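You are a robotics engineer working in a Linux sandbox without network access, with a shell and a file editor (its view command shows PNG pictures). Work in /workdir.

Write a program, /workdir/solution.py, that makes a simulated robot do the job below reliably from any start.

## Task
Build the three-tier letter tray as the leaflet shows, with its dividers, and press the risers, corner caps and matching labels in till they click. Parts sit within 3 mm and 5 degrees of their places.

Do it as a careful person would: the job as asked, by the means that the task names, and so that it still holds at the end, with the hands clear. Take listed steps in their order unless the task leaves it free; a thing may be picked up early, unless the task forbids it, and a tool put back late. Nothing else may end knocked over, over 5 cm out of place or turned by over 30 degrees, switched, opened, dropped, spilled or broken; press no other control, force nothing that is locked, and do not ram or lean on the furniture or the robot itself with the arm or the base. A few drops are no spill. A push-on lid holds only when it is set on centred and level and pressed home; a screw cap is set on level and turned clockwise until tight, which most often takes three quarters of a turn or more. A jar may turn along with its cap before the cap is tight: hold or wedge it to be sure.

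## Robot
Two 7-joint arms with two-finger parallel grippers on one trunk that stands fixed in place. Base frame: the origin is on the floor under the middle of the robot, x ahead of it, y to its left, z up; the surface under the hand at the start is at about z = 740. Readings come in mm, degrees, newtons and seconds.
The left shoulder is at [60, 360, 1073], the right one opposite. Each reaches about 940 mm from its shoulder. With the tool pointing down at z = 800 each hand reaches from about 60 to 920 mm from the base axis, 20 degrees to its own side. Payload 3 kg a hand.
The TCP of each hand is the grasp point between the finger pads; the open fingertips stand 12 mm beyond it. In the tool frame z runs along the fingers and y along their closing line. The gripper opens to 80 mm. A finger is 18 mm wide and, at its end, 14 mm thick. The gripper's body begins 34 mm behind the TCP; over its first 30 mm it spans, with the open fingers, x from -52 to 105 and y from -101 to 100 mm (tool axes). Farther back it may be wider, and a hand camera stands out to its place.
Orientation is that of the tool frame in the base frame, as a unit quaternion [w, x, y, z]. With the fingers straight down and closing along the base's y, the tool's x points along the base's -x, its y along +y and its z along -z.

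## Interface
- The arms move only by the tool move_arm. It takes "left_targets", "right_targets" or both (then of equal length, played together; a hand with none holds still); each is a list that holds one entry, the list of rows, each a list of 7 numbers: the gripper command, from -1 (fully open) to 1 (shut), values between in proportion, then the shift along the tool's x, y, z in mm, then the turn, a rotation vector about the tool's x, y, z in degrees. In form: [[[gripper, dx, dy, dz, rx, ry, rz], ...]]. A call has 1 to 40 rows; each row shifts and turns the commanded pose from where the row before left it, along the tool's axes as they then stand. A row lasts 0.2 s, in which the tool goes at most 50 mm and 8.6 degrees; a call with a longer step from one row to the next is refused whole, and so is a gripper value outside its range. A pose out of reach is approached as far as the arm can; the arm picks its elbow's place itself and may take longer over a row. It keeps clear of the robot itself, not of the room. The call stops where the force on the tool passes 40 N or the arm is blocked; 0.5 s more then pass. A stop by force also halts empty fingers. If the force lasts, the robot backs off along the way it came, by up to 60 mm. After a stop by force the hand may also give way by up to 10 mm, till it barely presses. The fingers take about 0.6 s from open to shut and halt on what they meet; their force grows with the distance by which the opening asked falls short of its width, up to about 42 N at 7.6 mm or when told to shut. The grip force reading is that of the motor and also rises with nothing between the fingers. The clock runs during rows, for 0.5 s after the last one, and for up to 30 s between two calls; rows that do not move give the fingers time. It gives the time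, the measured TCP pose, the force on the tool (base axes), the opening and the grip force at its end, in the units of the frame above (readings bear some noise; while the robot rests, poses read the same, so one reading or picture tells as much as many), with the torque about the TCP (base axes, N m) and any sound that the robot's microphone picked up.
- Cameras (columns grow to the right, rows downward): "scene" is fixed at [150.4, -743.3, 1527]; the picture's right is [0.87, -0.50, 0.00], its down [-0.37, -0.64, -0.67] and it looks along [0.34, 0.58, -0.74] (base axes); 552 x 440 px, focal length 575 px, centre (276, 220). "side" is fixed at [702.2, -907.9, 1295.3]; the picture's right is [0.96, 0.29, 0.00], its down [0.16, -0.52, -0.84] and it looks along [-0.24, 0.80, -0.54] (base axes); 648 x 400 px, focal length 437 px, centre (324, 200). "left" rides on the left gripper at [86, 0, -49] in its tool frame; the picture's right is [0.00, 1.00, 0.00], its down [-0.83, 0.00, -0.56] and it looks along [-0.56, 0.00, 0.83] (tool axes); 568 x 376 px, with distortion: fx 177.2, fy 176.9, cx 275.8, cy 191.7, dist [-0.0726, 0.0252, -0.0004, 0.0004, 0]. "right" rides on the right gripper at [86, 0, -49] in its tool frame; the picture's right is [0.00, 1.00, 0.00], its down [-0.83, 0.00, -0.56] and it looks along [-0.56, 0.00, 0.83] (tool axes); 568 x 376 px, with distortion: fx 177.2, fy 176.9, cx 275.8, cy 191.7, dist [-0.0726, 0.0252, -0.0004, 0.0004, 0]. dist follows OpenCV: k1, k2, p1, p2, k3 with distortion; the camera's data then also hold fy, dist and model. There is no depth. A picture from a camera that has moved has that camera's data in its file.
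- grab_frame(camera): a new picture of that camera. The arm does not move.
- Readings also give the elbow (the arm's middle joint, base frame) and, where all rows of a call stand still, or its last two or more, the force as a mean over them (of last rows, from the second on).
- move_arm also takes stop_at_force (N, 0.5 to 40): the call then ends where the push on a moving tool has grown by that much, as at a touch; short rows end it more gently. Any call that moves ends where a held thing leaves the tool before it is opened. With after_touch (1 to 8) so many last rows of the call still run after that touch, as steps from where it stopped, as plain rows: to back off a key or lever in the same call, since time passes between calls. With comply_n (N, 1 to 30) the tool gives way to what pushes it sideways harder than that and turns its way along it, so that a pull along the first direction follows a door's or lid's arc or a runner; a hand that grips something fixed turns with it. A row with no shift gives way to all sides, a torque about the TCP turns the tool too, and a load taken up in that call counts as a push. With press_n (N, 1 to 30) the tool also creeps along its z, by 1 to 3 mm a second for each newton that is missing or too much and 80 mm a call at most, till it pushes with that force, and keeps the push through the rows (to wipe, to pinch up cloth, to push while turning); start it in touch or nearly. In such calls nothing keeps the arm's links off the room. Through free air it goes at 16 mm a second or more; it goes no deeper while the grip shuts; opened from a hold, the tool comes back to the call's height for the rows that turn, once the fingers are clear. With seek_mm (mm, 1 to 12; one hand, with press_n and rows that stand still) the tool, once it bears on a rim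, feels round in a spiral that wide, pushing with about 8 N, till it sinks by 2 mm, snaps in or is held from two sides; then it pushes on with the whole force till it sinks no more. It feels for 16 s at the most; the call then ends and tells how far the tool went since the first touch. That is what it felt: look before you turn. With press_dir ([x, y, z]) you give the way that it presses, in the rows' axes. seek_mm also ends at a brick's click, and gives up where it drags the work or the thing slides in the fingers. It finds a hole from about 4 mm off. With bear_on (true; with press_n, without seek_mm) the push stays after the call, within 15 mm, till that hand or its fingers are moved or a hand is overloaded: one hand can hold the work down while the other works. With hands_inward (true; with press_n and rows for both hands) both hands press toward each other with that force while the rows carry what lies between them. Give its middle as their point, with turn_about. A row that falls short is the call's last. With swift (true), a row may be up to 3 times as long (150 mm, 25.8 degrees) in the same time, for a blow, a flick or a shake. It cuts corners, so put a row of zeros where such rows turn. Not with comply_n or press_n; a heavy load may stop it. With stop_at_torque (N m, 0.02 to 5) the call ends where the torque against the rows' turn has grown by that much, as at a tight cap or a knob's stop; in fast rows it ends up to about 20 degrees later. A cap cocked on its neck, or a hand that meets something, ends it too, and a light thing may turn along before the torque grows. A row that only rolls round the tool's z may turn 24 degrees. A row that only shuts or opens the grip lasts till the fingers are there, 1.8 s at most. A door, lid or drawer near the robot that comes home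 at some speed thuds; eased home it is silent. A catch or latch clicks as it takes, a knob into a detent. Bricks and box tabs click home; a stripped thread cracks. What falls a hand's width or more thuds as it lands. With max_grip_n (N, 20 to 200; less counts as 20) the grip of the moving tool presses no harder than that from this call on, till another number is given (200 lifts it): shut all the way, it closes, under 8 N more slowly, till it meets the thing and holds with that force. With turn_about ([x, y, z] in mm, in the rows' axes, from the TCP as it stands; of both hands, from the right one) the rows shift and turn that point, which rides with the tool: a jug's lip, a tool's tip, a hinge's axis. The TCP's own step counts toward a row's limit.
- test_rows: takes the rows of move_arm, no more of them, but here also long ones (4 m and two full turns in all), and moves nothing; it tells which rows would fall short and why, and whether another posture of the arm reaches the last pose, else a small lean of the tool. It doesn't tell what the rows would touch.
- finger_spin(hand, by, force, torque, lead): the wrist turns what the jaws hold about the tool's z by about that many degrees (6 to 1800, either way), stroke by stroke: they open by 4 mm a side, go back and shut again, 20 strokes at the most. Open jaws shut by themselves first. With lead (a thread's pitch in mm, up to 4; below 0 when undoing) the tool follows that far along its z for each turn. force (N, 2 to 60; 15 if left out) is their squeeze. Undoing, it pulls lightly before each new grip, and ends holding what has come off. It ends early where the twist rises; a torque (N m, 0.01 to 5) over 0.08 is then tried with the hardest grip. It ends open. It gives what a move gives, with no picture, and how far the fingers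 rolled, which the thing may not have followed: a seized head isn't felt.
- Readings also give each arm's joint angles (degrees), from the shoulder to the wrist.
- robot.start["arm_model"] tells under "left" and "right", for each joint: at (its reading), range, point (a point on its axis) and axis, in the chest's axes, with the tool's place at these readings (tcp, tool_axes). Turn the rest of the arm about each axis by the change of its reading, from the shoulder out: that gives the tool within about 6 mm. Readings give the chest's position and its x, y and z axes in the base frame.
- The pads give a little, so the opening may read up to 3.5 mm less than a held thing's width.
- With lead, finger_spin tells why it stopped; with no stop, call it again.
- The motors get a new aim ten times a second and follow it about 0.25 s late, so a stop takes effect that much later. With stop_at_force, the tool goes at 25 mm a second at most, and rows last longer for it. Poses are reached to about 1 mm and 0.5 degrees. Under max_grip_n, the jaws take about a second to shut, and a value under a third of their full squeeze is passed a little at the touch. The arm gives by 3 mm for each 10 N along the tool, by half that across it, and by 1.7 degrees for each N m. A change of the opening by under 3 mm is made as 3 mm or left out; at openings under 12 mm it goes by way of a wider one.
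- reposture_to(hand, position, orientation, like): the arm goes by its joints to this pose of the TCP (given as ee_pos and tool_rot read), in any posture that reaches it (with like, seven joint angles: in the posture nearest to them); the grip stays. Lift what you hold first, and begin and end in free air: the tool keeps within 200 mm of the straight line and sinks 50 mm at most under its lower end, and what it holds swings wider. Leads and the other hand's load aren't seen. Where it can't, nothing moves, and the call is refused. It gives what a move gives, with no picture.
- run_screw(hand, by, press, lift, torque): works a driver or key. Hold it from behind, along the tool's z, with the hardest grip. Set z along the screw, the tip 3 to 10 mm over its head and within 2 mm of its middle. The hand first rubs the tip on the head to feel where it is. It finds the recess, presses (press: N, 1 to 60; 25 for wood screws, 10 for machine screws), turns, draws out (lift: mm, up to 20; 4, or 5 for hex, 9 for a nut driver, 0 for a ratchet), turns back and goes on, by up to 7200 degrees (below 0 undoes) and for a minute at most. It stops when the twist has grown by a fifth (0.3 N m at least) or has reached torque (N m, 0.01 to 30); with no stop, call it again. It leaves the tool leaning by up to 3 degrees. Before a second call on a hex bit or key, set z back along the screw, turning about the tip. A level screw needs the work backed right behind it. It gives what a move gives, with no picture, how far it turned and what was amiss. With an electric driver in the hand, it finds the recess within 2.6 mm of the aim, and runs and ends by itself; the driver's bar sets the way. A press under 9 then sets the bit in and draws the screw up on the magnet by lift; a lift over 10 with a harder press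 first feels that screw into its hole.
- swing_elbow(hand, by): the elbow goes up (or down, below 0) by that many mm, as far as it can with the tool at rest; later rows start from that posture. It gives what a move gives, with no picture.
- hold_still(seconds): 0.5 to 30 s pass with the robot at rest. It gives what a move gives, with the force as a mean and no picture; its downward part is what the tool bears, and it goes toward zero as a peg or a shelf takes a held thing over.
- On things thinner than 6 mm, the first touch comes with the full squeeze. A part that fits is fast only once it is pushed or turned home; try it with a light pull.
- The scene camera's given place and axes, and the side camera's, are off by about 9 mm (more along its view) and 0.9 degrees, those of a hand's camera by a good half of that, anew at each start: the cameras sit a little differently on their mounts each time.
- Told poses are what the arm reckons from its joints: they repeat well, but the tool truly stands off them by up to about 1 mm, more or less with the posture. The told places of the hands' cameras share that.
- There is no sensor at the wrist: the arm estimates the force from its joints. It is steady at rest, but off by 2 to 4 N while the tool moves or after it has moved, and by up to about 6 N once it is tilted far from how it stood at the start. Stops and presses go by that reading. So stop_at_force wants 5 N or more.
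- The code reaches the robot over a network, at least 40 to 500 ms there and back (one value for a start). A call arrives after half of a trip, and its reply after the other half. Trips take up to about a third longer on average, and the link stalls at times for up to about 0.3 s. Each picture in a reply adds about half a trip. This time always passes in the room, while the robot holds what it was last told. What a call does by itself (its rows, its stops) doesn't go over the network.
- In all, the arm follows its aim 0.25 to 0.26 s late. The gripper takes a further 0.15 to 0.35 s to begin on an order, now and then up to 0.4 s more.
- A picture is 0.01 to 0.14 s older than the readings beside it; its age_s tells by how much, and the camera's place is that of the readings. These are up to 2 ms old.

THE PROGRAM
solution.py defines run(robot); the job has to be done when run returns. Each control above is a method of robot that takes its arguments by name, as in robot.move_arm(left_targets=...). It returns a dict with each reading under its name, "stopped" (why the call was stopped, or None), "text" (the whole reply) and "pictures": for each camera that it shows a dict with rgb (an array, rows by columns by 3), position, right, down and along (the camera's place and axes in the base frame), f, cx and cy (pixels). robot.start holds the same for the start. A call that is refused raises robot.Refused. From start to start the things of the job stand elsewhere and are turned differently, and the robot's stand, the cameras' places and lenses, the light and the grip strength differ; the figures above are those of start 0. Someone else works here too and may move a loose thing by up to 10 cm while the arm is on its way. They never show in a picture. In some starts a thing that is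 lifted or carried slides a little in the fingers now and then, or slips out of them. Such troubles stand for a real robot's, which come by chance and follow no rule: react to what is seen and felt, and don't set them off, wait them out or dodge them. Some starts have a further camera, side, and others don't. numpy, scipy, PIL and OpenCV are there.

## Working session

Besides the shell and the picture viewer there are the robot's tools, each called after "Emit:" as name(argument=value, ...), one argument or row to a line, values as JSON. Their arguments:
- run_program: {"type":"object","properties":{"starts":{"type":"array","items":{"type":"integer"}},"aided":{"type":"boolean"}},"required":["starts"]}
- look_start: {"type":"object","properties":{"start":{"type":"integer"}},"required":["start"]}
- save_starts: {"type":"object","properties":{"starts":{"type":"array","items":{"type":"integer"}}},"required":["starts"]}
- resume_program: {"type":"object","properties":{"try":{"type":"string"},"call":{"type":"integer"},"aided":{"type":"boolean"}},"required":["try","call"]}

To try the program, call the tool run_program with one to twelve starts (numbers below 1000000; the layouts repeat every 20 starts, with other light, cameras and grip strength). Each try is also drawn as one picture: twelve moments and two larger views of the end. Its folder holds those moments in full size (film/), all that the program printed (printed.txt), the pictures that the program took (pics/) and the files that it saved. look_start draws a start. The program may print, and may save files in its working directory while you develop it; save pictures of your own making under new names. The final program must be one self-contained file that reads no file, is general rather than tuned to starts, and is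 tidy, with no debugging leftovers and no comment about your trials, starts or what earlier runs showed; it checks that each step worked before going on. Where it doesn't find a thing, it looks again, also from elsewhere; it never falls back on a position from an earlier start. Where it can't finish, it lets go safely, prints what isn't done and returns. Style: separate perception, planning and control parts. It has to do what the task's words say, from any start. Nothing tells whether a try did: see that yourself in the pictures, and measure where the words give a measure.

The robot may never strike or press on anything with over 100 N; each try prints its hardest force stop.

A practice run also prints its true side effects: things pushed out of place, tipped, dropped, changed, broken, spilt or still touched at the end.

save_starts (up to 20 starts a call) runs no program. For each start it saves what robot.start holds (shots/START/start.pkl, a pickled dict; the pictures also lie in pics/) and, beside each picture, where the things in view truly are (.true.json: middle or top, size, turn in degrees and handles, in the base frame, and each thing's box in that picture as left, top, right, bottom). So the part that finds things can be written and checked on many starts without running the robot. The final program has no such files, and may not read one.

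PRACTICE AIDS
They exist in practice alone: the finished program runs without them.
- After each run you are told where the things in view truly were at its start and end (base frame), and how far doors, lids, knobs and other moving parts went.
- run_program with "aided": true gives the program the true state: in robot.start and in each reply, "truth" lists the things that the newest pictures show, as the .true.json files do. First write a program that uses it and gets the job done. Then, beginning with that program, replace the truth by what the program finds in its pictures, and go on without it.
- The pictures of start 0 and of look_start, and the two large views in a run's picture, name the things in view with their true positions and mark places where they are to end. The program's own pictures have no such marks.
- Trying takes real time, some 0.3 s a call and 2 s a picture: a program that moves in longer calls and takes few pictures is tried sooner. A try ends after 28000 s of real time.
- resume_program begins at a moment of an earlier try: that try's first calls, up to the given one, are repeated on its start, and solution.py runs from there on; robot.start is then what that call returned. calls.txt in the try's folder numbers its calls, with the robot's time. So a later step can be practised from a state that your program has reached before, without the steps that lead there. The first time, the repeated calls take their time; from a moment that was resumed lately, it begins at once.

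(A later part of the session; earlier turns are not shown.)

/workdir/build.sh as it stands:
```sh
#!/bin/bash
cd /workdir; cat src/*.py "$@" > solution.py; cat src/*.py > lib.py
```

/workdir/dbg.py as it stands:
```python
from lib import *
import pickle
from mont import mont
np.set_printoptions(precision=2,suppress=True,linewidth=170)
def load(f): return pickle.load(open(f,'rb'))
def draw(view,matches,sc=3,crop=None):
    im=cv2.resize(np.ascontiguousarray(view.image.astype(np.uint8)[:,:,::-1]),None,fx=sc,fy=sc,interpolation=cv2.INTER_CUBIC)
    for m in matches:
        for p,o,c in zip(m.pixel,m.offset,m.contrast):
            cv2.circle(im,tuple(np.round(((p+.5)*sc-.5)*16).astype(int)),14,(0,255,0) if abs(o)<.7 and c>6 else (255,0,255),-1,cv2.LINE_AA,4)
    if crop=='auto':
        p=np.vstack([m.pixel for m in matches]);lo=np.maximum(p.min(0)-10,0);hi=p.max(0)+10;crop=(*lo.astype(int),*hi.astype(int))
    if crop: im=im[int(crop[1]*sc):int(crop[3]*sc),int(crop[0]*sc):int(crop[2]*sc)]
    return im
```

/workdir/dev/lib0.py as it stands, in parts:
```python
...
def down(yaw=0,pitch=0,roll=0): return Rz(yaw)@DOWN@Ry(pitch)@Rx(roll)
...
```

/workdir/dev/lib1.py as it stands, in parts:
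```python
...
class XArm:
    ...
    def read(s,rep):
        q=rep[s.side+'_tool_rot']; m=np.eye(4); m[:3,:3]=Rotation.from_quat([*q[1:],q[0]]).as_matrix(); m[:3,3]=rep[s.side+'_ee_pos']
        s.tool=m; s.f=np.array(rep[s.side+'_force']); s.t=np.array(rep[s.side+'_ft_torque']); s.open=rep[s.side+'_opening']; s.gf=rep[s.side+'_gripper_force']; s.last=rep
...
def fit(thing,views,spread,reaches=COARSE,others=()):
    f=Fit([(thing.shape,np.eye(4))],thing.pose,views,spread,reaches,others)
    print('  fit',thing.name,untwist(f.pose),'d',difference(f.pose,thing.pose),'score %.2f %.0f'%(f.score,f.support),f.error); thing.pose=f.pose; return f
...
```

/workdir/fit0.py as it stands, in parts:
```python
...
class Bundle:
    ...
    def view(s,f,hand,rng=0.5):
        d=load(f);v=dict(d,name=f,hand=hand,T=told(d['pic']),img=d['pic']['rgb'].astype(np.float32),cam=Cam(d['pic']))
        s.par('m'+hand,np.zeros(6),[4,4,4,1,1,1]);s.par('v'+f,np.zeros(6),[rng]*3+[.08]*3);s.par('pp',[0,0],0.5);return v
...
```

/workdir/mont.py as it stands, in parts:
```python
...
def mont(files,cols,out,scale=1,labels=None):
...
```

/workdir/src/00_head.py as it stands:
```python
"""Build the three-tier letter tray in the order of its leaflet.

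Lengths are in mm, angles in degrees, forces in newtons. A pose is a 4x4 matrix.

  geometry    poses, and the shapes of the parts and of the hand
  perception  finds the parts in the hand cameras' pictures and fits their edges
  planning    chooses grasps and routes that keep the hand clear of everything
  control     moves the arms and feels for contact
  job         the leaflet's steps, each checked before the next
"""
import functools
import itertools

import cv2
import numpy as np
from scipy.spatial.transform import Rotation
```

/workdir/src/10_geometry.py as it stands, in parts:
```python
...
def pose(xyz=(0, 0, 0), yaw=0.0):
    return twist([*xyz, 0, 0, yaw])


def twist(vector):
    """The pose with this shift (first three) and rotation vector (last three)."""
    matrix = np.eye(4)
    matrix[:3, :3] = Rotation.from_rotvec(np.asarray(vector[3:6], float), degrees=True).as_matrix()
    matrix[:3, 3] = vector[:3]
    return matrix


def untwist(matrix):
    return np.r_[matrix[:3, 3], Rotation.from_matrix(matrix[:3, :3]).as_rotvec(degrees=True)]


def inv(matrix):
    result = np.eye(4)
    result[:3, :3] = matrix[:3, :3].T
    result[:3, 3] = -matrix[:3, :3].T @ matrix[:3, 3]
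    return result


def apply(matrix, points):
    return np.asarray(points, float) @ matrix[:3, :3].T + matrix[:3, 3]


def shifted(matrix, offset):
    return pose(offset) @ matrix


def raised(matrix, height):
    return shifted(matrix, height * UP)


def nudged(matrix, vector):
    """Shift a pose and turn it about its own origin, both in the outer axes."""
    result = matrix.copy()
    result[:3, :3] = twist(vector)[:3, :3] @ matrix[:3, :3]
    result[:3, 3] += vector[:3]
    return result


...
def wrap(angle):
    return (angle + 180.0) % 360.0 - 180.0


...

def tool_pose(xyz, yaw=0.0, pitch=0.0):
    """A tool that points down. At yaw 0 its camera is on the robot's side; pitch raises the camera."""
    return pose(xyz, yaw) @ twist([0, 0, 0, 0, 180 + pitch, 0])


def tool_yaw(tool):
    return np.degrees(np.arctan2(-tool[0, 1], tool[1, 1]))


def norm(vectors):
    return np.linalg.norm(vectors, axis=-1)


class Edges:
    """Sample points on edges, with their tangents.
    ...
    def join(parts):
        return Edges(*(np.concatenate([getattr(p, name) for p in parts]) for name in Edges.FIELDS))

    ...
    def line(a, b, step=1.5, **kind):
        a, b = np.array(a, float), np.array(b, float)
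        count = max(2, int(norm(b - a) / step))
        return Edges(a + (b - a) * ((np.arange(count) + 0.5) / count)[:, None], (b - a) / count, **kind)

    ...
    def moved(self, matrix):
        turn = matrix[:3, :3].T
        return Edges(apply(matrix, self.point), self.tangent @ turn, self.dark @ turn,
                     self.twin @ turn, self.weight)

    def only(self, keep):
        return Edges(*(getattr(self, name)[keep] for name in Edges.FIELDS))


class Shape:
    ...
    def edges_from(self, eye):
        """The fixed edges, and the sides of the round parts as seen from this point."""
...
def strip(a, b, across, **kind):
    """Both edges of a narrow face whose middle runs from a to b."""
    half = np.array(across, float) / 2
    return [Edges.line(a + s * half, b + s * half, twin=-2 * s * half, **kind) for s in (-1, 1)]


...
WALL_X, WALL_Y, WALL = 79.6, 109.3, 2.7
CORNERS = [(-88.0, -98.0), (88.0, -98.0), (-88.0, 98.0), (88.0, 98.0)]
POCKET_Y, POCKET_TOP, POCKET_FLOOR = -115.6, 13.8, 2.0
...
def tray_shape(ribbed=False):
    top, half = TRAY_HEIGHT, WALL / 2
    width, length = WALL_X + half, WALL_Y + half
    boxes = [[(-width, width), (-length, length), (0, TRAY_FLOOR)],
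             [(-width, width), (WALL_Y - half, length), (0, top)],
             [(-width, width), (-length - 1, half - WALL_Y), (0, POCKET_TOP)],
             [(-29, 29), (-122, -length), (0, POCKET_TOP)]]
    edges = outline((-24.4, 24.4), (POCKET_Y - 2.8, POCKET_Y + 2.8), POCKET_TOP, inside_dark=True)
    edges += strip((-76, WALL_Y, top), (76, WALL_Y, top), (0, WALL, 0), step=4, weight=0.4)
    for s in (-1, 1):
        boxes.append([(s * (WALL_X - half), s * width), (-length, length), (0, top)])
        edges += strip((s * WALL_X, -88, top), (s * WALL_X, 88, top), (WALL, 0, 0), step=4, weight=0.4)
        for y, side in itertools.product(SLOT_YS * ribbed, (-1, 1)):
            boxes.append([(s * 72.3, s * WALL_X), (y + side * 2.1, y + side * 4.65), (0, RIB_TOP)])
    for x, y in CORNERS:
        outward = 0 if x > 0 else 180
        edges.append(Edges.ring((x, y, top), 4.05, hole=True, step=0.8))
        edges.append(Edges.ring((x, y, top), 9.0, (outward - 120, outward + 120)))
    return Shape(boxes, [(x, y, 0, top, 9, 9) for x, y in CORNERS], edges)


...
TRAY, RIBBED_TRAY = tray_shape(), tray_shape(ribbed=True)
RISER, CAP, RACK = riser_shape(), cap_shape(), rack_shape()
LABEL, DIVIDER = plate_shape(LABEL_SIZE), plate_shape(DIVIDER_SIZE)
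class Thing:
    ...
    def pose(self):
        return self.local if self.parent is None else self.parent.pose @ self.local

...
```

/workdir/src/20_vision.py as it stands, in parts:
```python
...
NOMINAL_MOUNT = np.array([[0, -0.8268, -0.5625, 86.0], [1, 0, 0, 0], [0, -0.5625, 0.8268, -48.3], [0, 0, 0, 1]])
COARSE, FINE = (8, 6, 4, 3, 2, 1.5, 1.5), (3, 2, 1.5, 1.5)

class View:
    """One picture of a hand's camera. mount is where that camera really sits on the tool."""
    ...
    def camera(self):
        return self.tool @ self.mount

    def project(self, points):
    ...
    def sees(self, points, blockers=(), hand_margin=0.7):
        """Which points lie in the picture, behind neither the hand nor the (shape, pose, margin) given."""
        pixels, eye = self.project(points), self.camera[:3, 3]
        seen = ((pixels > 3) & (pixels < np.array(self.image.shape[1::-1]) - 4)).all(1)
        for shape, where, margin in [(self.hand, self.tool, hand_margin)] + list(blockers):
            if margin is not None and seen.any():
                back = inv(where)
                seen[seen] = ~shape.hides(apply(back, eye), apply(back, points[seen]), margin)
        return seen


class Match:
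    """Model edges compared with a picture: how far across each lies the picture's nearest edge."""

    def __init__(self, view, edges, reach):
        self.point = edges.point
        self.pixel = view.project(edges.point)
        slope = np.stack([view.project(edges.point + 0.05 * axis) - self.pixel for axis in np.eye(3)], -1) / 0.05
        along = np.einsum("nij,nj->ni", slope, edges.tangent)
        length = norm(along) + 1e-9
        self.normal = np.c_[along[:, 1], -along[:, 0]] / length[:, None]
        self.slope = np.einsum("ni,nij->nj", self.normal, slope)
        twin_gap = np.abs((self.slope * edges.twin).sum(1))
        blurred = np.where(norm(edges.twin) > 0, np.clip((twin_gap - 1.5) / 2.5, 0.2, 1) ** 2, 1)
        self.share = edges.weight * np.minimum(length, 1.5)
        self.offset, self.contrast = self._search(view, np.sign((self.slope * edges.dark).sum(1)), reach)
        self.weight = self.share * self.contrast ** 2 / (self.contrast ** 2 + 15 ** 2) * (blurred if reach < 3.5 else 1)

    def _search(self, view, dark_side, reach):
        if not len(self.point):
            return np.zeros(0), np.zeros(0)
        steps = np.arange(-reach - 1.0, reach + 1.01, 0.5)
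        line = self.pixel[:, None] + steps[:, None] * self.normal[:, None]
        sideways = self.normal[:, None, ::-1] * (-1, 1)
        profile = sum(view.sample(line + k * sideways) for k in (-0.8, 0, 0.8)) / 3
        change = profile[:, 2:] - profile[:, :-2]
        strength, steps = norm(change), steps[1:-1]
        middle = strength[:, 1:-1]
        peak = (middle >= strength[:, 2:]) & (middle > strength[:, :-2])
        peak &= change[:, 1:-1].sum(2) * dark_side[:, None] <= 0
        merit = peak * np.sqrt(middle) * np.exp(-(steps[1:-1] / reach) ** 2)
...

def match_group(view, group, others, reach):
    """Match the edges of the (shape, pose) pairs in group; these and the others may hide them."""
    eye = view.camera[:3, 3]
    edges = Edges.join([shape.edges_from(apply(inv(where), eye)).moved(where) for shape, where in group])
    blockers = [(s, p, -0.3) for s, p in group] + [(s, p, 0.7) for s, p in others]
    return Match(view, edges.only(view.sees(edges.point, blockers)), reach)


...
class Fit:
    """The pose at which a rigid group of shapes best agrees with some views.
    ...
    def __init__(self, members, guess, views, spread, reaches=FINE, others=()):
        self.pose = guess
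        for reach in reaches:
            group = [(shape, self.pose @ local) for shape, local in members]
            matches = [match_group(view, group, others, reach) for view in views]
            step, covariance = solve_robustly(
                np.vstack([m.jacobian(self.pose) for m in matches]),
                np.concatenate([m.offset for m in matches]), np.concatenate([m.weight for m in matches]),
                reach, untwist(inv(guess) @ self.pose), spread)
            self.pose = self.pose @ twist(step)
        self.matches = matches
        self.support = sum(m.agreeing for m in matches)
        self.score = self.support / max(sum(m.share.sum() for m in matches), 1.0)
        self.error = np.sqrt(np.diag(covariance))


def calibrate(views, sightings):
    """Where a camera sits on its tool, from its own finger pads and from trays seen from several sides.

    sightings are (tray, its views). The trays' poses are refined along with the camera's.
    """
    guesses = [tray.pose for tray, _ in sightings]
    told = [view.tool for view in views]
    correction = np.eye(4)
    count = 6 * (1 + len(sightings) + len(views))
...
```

View /workdir/v/a.png

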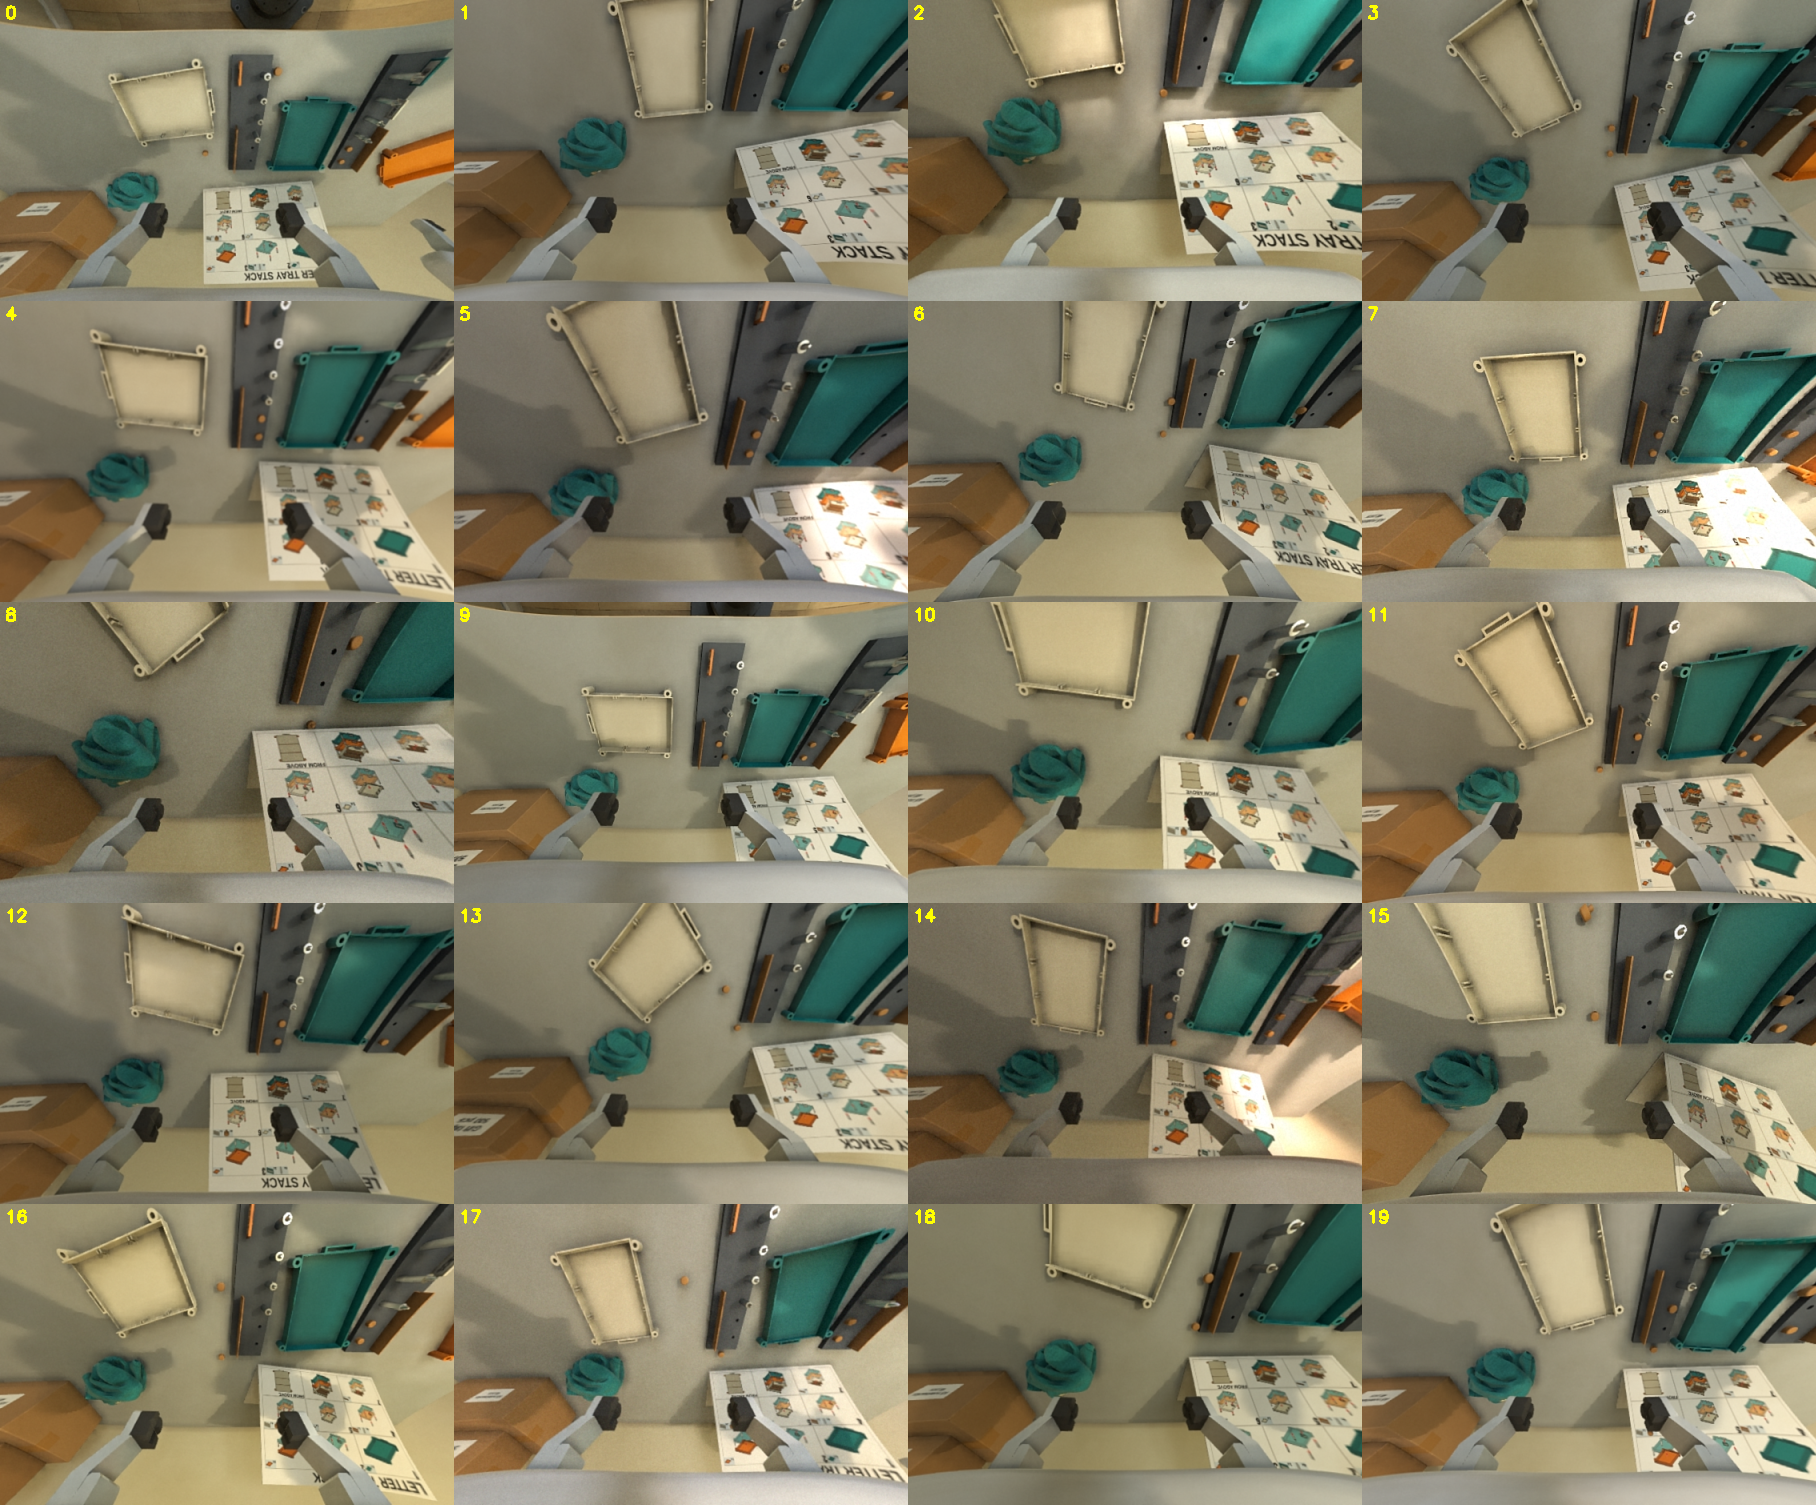

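```bash
cd /workdir && python - <<'E'
s=open('src/20_vision.py').read()
s=s.replace('''        return seen


class Match:''','''        return seen

    @functools.cached_property
    def edginess(self):
        """For each of eight directions, how clearly an edge runs that way through each pixel (0 to 255)."""
        smooth = cv2.GaussianBlur(self.image, (0, 0), 0.6)
        dx, dy = (cv2.Sobel(smooth, -1, *order, scale=1 / 8) for order in ((1, 0), (0, 1)))
        xx, xy, yy = (dx * dx).sum(2), (dx * dy).sum(2), (dy * dy).sum(2)
        total = xx + yy + max(36.0, 12 * float(np.median(xx + yy)))
        return np.array([np.clip(255 * ((yy - xx) * np.cos(2 * a) - 2 * xy * np.sin(2 * a)) / total, 0, 255)
                         for a in DIRECTIONS], np.uint8)

    def edge_grid(self, xs, ys, z):
        """The edginess of a level grid of points, by the direction that an edge has on the table."""
        pixels = self.project(np.stack(np.meshgrid(xs, ys, [z], indexing="ij"), -1)[:, :, 0])
        along_x, along_y = np.gradient(pixels, axis=(0, 1))
        size = np.array(self.image.shape[1::-1])
        inside = ((pixels > 1) & (pixels < size - 2)).all(-1)
        if not inside.any():
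            return np.zeros((8, *inside.shape), np.uint8)
        blur = np.ones([1 + 2 * int(np.percentile(norm(along_x[inside]), 80) / 2)] * 2, np.uint8)
        edginess = np.array([cv2.dilate(channel, blur) for channel in self.edginess])
        column, row = np.moveaxis(np.clip(np.rint(pixels), 0, size - 1).astype(int), -1, 0)
        return np.array([edginess[direction_of(np.cos(a) * along_x + np.sin(a) * along_y), row, column] * inside
                         for a in DIRECTIONS])


def direction_of(vectors):
    return np.rint(np.arctan2(vectors[..., 1], vectors[..., 0]) / DIRECTIONS[1]).astype(int) % 8


class Match:''')
s=s.replace('''COARSE, FINE =''','''DIRECTIONS = np.radians(np.arange(8) * 22.5)
COARSE, FINE =''')
s=s.replace('''def match_group(view, group, others, reach):
    """Match the edges of the (shape, pose) pairs in group; these and the others may hide them."""
    eye = view.camera[:3, 3]
    edges = Edges.join([shape.edges_from(apply(inv(where), eye)).moved(where) for shape, where in group])
    blockers = [(s, p, -0.3) for s, p in group] + [(s, p, 0.7) for s, p in others]
    return Match(view, edges.only(view.sees(edges.point, blockers)), reach)
''','''def visible_edges(view, group, others):
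    """The edges of the (shape, pose) pairs in group that neither they nor the others hide."""
    eye = view.camera[:3, 3]
    edges = Edges.join([shape.edges_from(apply(inv(where), eye)).moved(where) for shape, where in group])
    blockers = [(s, p, -0.3) for s, p in group] + [(s, p, 0.7) for s, p in others]
    return edges.only(view.sees(edges.point, blockers))


def match_group(view, group, others, reach):
    return Match(view, visible_edges(view, group, others), reach)
''')
s=s.replace('''def calibrate(views''','''def sweep(templates, guess, reach, turn, cell, count):
    """Slide and turn level edges over the table; give the poses at which the pictures show them best.

    templates are (edges as they lie at guess, the views to look in).
    """
    steps = np.ceil(np.broadcast_to(reach, 2) / cell).astype(int)
    radius = max(norm(edges.point[:, :2] - guess[:2, 3]).max(initial=cell) for edges, _ in templates)
    yaws = np.linspace(-turn, turn, 1 + 2 * int(np.ceil(np.radians(turn) * radius / cell)))
    scores = np.zeros((len(yaws), *(2 * steps + 1)), np.float32)
    for edges, views in templates:
        heights = np.rint(edges.point[:, 2] / (3 * cell))
        for height in np.unique(heights):
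            layer = edges.only(heights == height)
            turned = [layer.moved(nudged(guess, [0, 0, 0, 0, 0, yaw]) @ inv(guess)) for yaw in yaws]
            cells = np.rint((np.array([t.point[:, :2] for t in turned]) - guess[:2, 3]) / cell).astype(int)
            low, high = cells.min((0, 1)), cells.max((0, 1))
            xs, ys = (guess[k, 3] + cell * np.arange(low[k] - steps[k], high[k] + steps[k] + 1) for k in (0, 1))
            grid = np.max([view.edge_grid(xs, ys, layer.point[:, 2].mean()) for view in views], axis=0)
            windows = np.lib.stride_tricks.sliding_window_view(grid, scores.shape[1:], axis=(1, 2))
            for score, t, (i, j) in zip(scores, turned, np.moveaxis(cells - low, 2, 1)):
                score += np.einsum("n,nij->ij", layer.weight.astype(np.float32), windows[direction_of(t.tangent), i, j])
    peaks = np.argwhere(scores == maximum_filter(scores, 5, mode="nearest"))
    peaks = peaks[np.argsort(-scores[tuple(peaks.T)])[:count]]
    return [nudged(guess, [*((peak[1:] - steps) * cell), 0, 0, 0, yaws[peak[0]]]) for peak in peaks]


def level_edges(edges, most):
    """At most so many of the edges that run level."""
    level = np.flatnonzero(np.abs(edges.tangent[:, 2]) < 0.2 * norm(edges.tangent))
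    return edges.only(level[::1 + len(level) // most])


def locate(members, guess, views, reach, turn, spread, others=()):
    """The best fit of a group that stands within reach mm and turn degrees of the guess."""
    group = [(shape, guess @ local) for shape, local in members]
    templates = [(level_edges(visible_edges(view, group, others), 200), [view]) for view in views]
    distance = min(norm(view.camera[:3, 3] - e.point).min(initial=400) for (e, _), view in zip(templates, views))
    cell = max(distance / 130, reach / 12)
    guesses = sweep(templates, guess, reach, turn, cell, 4) + [guess]
    return max((Fit(members, g, views, spread, FINE, others) for g in guesses), key=lambda fit: fit.merit)


def calibrate(views''')
s=s.replace('''        self.error = np.sqrt''','''        self.merit = self.score * self.support / (self.support + 20)
        self.error = np.sqrt''')
open('src/20_vision.py','w').write(s)
s=open('src/00_head.py').read()
s=s.replace('from scipy.spatial','from scipy.ndimage import maximum_filter\nfrom scipy.spatial')
open('src/00_head.py','w').write(s)
s=open('src/10_geometry.py').read()
s=s.replace('''    for s in (-1, 1):
        boxes.append([(s * (WALL_X - half)''','''    edges.append(Edges.line((-28, -122, POCKET_TOP), (28, -122, POCKET_TOP), 3, weight=0.4))
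    for s in (-1, 1):
        edges += strip((s * 31, -WALL_Y, POCKET_TOP), (s * 76, -WALL_Y, POCKET_TOP), (0, WALL, 0), step=4, weight=0.4)
        boxes.append([(s * (WALL_X - half)''')
open('src/10_geometry.py','w').write(s)
E
./build.sh; cat > t11.py <<'E'
from dbg import *
import time,glob
def V(f):
    d=load(f); return View(d['pic'],d['open'],d['mount'],d['offset'])
ims=[]
for n in ['label_hover0','r0_hover0','r1_hover0','r2_hover0','r3_hover0','tier0','tier1','tier2','tier3']:
    v=V(f'runs/009_start0/{n}.pkl')
    g=pose([545.6,-29,742.1],-90)
    oth=[(RISER,v.tool@twist([0,0,27,0,180,0]))]*(n[0]=='r')+[(LABEL,g@pose([0,POCKET_Y,6]))]*(n[0]!='l')
    oth+=[(RISER,g@pose([*CORNERS[c],30])) for c in (1,2,3) if n[0]=='t' or (n[0]=='r' and c<int(n[1]))]
    t=time.time(); f=locate([(TRAY,np.eye(4))],g,[v],8,4,[3,3,.5,.15,.15,1],oth); print(n,untwist(f.pose),f.score.round(2),f.support.round(),round(time.time()-t,2))
    ims.append(draw(v,f.matches,1.6))
mont(ims[1:5],2,'v/a.png')
E
python t11.py
```

```text
label_hover0 [545.78 -28.75 742.48   0.18  -0.08 -89.96] 0.72 279.0 0.23
r0_hover0 [545.29 -29.14 742.16   0.09  -0.01 -89.92] 0.86 245.0 0.2
r1_hover0 [546.06 -29.58 742.48   0.11  -0.11 -89.92] 0.85 245.0 0.19
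r2_hover0 [544.72 -30.54 742.     0.06   0.12 -89.73] 0.9 166.0 0.16
r3_hover0 [543.85 -26.22 742.15   0.08   0.06 -92.07] 0.82 125.0 0.16
tier0 [543.31 -30.29 742.2    0.03  -0.16 -90.86] 0.67 199.0 0.17
tier1 [542.95 -30.57 742.12   0.23  -0.04 -90.87] 0.66 230.0 0.19
tier2 [543.7  -29.6  741.41   0.09  -0.05 -90.88] 0.87 211.0 0.14
tier3 [544.56 -29.86 741.27   0.04  -0.06 -90.71] 0.96 203.0 0.16
```

```bash
cd /workdir && sed -i "s/ims.append(draw(v,f.matches,1.6))/ims.append(draw(v,f.matches,2.6,(100,20,450,330)))/; s/mont(ims\[1:5\],2/mont([ims[i] for i in (0,6)],2/" t11.py && python t11.py >/dev/null
```

```text
(no output)
```

View /workdir/v/a.png

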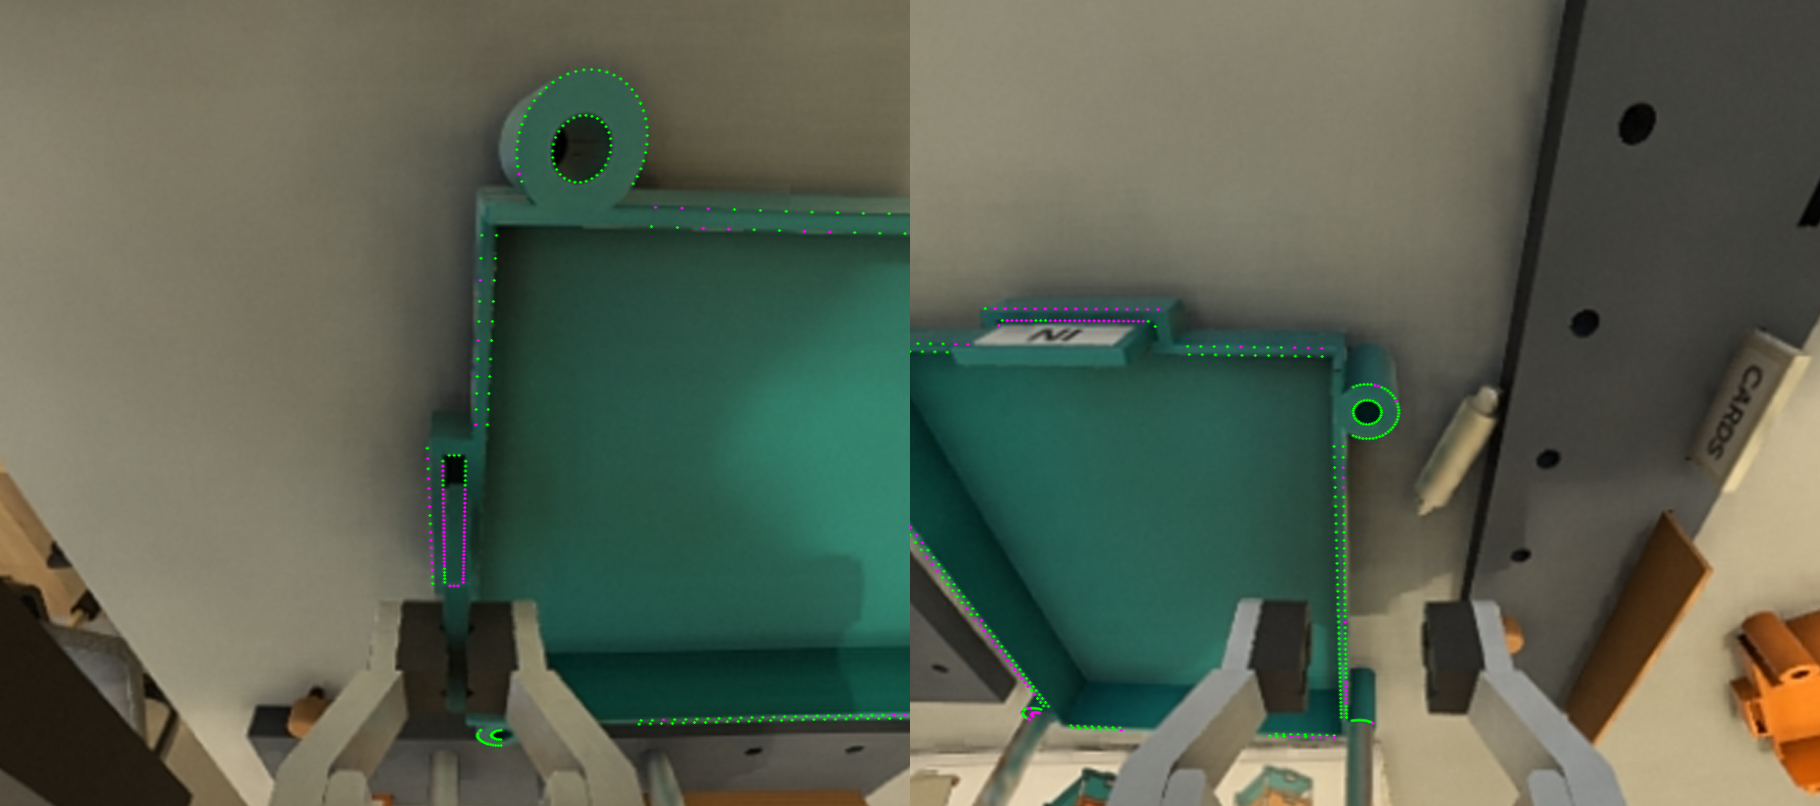

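```bash
cd /workdir && python - <<'E'
s=open('src/10_geometry.py').read()
s=s.replace("Edges.line((-28, -122, POCKET_TOP), (28, -122, POCKET_TOP), 3, weight=0.4)","Edges.line((-26, -121.1, POCKET_TOP), (26, -121.1, POCKET_TOP), 3, weight=0.4)")
s=s.replace('''def tool_pose(xyz, yaw=0.0, pitch=0.0):
    """A tool that points down. At yaw 0 its camera is on the robot's side; pitch raises the camera."""
    return pose(xyz, yaw) @ twist([0, 0, 0, 0, 180 + pitch, 0])


def tool_yaw(tool):
    return np.degrees(np.arctan2(-tool[0, 1], tool[1, 1]))
''','''def tool_pose(xyz, yaw=0.0, pitch=0.0, roll=0.0):
    """A tool that points down. At yaw 0 its camera is on the robot's side; pitch raises the camera."""
    matrix = pose(xyz)
    matrix[:3, :3] = Rotation.from_euler("ZYX", [yaw, pitch, roll], degrees=True).as_matrix() * (-1, 1, -1)
    return matrix


def tool_angles(tool):
    """The yaw, pitch and roll that tool_pose takes."""
    return Rotation.from_matrix(tool[:3, :3] * (-1, 1, -1)).as_euler("ZYX", degrees=True)
''')
open('src/10_geometry.py','w').write(s)
s=open('src/20_vision.py').read()
s=s.replace("[(s, p, 0.7) for s, p in others]","[(s, p, 1.2) for s, p in others]")
open('src/20_vision.py','w').write(s)
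E
cat > src/40_planning.py <<'E'


# ======================================================================== planning

SIDES = {"left": 1, "right": -1}
WRIST_RANGE = 160.0


def shoulder(side):
    return np.array([60.0, 360.0 * SIDES[side], 1073.0])


def wrist_middle(side, xyz):
    """The yaw of a tool at this point when the wrist is in the middle of its range."""
    x, y, _ = xyz - shoulder(side)
    return np.degrees(np.arctan2(y, x)) - 45.0 * SIDES[side]


def wrist_turn(side, tool):
    return wrap(tool_angles(tool)[0] - wrist_middle(side, tool[:3, 3]))


def between(side, start, end, step, turn=8.0):
    """Poses from start to end, no more than a step apart, with the wrist going the way that it can."""
    a, b = (np.r_[t[:3, 3], wrist_middle(side, t[:3, 3]) + wrist_turn(side, t), tool_angles(t)[1:]]
            for t in (start, end))
    count = int(np.ceil(max(norm(b[:3] - a[:3]) / step, np.abs(b[3:] - a[3:]).sum() / turn, 1e-6)))
    return [tool_pose(c[:3], *c[3:]) for c in np.linspace(a, b, count + 1)[1:]]


def viewpoint(eye, yaw=0.0, pitch=0.0):
    """The tool's pose that puts its camera at eye."""
    tool = tool_pose((0, 0, 0), yaw, pitch)
    return shifted(tool, eye - (tool @ NOMINAL_MOUNT)[:3, 3])
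E
cat > src/50_control.py <<'E'


# ========================================================================= control

class Trouble(Exception):
    """A step did not go as it should have."""


class Arm:
    """One arm with its gripper and camera. Every move is reckoned from where the tool was last measured."""

    def __init__(self, robot, side):
        self.robot, self.side = robot, side
        self._read(robot.start)
        self.asked_opening = self.opening
        self.mount = NOMINAL_MOUNT
        self.camera_offset = robot.start["pictures"][side]["position"] - (self.tool @ NOMINAL_MOUNT)[:3, 3]

    def _read(self, reply):
        w, x, y, z = reply[self.side + "_tool_rot"]
        self.tool = pose(reply[self.side + "_ee_pos"])
        self.tool[:3, :3] = Rotation.from_quat([x, y, z, w]).as_matrix()
        self.force = np.array(reply[self.side + "_force"])
        self.opening = reply[self.side + "_opening"]
        self.heard = reply.get("heard") or ""
        self.reply = reply

    def _play(self, poses, **options):
        """Send the poses as rows; give why they were cut short, if they were."""
        command = float(np.clip(1 - self.asked_opening / 40, -1, 1))
        rows = [[command, *map(float, untwist(inv(a) @ b))] for a, b in zip([self.tool] + poses, poses)]
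        for first in range(0, len(rows), 40):
            reply = self.robot.move_arm(**{self.side + "_targets": [rows[first:first + 40]]}, **options)
            self._read(reply)
            if reply["stopped"] or "out of reach" in reply["text"]:
                return reply["stopped"] or "out of reach"
        return None

    def _poses(self, stops, step):
        stops = [self.tool, *stops]
        return [p for a, b in zip(stops, stops[1:]) for p in between(self.side, a, b, step)]

    def move(self, *stops, step=45.0):
        """Go through free air."""
        poses = self._poses(stops, step)
        stopped = self._play(poses + poses[-1:])
        if stopped:
            raise Trouble(f"the {self.side} arm was stopped: {stopped}")

    def grip(self, opening):
        self.asked_opening = opening
        self._play([self.tool])

    def look(self):
        picture = self.robot.grab_frame(camera=self.side)["pictures"][self.side]
        return View(picture, self.opening, self.mount, self.camera_offset)
E
cat > dev/s1.py <<'E'

import pickle
def run(robot):
    arms={s:Arm(robot,s) for s in SIDES}
    out={'truth':robot.start.get('truth'),'start':{k:v for k,v in robot.start.items() if k!='pictures'}}
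    park=lambda a: a.move(tool_pose([330,500*SIDES[a.side],1060],0))
    for a in arms.values(): a.move(raised(a.tool,max(0,1040-a.tool[2,3]))); park(a)
    for s,a in arms.items():
        k=SIDES[s]; L=out[s]=[]; out[s+'_offset']=a.camera_offset
        for (x,y,z,o) in [(470,450,1060,80),(430,230,1060,30),(480,20,1060,80),(520,190,990,50),(350,190,990,80)]:
            a.asked_opening=o
            try: a.move(viewpoint([x,k*y,z],0,20))
            except Trouble as e: print(e,a.reply['text'])
            a.move(viewpoint([x,k*y,z],0,20)); print(s,a.tool[:3,3],a.opening,a.reply[s+'_joint angles'])
            L.append(dict(pic=robot.grab_frame(camera=s)['pictures'][s],open=a.opening))
        park(a)
    pickle.dump(out,open('survey.pkl','wb'))
E
./build.sh dev/s1.py
```

```text
(no output)
```

Emit:
run_program(
  starts=[1],
  aided=true,
)

```text
start 1: the program ran to its end; ended at 43 s after 36 calls; force stops 0; side effects: none; picture: runs/010_start1/film.png
truly, at the start (base frame, mm): teal letter tray middle [490.0, 20.0, 756.0], turned -90.0 degrees; orange letter tray middle [466.0, 447.0, 755.0], turned -110.0 degrees; cream letter tray middle [506.0, -344.0, 755.0], turned -84.0 degrees; tray divider middle [528.0, 227.0, 765.0], turned 0.0 degrees; tray divider middle [528.0, -187.0, 765.0], turned 0.0 degrees; aluminium riser middle [325.0, 173.0, 777.0], turned -90.0 degrees; aluminium riser middle [325.0, -133.0, 777.0], turned -90.0 degrees; aluminium riser middle [375.0, 173.0, 777.0], turned -90.0 degrees; aluminium riser middle [375.0, -133.0, 777.0], turned -90.0 degrees; teal label tab middle [322.0, 227.0, 760.0], turned 0.0 degrees; aluminium riser middle [425.0, 173.0, 777.0], turned -90.0 degrees; aluminium riser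 middle [425.0, -133.0, 777.0], turned -90.0 degrees; aluminium riser middle [475.0, 173.0, 777.0], turned -90.0 degrees; aluminium riser middle [475.0, -133.0, 777.0], turned -90.0 degrees; orange label tab middle [322.0, -187.0, 760.0], turned 0.0 degrees; corner cap middle [445.0, 278.0, 749.0], turned 25.0 degrees
truly, at the end (base frame, mm): teal letter tray middle [490.0, 20.0, 756.0], turned -90.0 degrees; orange letter tray middle [466.0, 447.0, 755.0], turned -110.0 degrees; cream letter tray middle [506.0, -344.0, 755.0], turned -84.0 degrees; tray divider middle [528.0, 227.0, 765.0], turned 0.0 degrees; tray divider middle [528.0, -187.0, 765.0], turned 0.0 degrees; aluminium riser middle [325.0, 173.0, 777.0], turned -90.0 degrees; aluminium riser middle [325.0, -133.0, 777.0], turned -90.0 degrees; aluminium riser middle [375.0, 173.0, 777.0], turned -90.0 degrees; aluminium riser middle [375.0, -133.0, 777.0], turned -90.0 degrees; teal label tab middle [322.0, 227.0, 760.0], turned 0.0 degrees; aluminium riser middle [425.0, 173.0, 777.0], turned -90.0 degrees; aluminium riser middle [425.0, -133.0, 777.0], turned -90.0 degrees; aluminium riser middle [475.0, 173.0, 777.0], turned -90.0 degrees; aluminium riser middle [475.0, -133.0, 777.0], turned -90.0 degrees; orange label tab middle [322.0, -187.0, 760.0], turned 0.0 degrees; corner cap middle [445.0, 278.0, 749.0], turned 25.0 degrees
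left [533.6 449.8 985.4] 80.1 [9.1, 6.3, -19.0, 121.7, -1.6, 72.2, -9.5]
left [494.4 229.7 985. ] 30.6 [20.9, 1.1, -6.1, 128.1, 5.5, 70.1, 12.1]
left [544.3  20.1 985.9] 80.1 [29.7, 22.1, 2.5, 99.1, 9.7, 76.0, 28.3]
left [584.2 189.4 915.1] 50.1 [21.2, 22.2, -5.3, 109.9, 8.1, 67.4, 11.4]
left [414.1 190.3 915.1] 80.1 [24.7, -1.4, -2.0, 143.5, 9.0, 57.1, 16.4]
right [ 534.1 -449.8  985.7] 80.1 [-3.1, 5.9, -6.5, 121.7, -2.9, 72.2, -8.6]
right [ 494.9 -229.6  984.7] 30.6 [9.2, 1.3, 5.6, 127.9, 5.3, 70.3, 12.0]
right [544.1 -20.6 984.9] 80.1 [20.3, 22.7, 13.2, 99.1, 5.9, 75.8, 31.1]
right [ 584.6 -188.7  914.9] 50.1 [10.1, 22.4, 6.9, 109.8, 3.1, 67.2, 15.0]
right [ 414.8 -189.5  915.2] 80.1 [12.3, -1.4, 10.4, 143.5, 9.8, 56.9, 16.1]
```

```bash
cd /workdir
sed -i 's/; print(s,a.tool\[:3,3\].*$//' dev/s1.py && ./build.sh dev/s1.py
```

```text
(no output)
```

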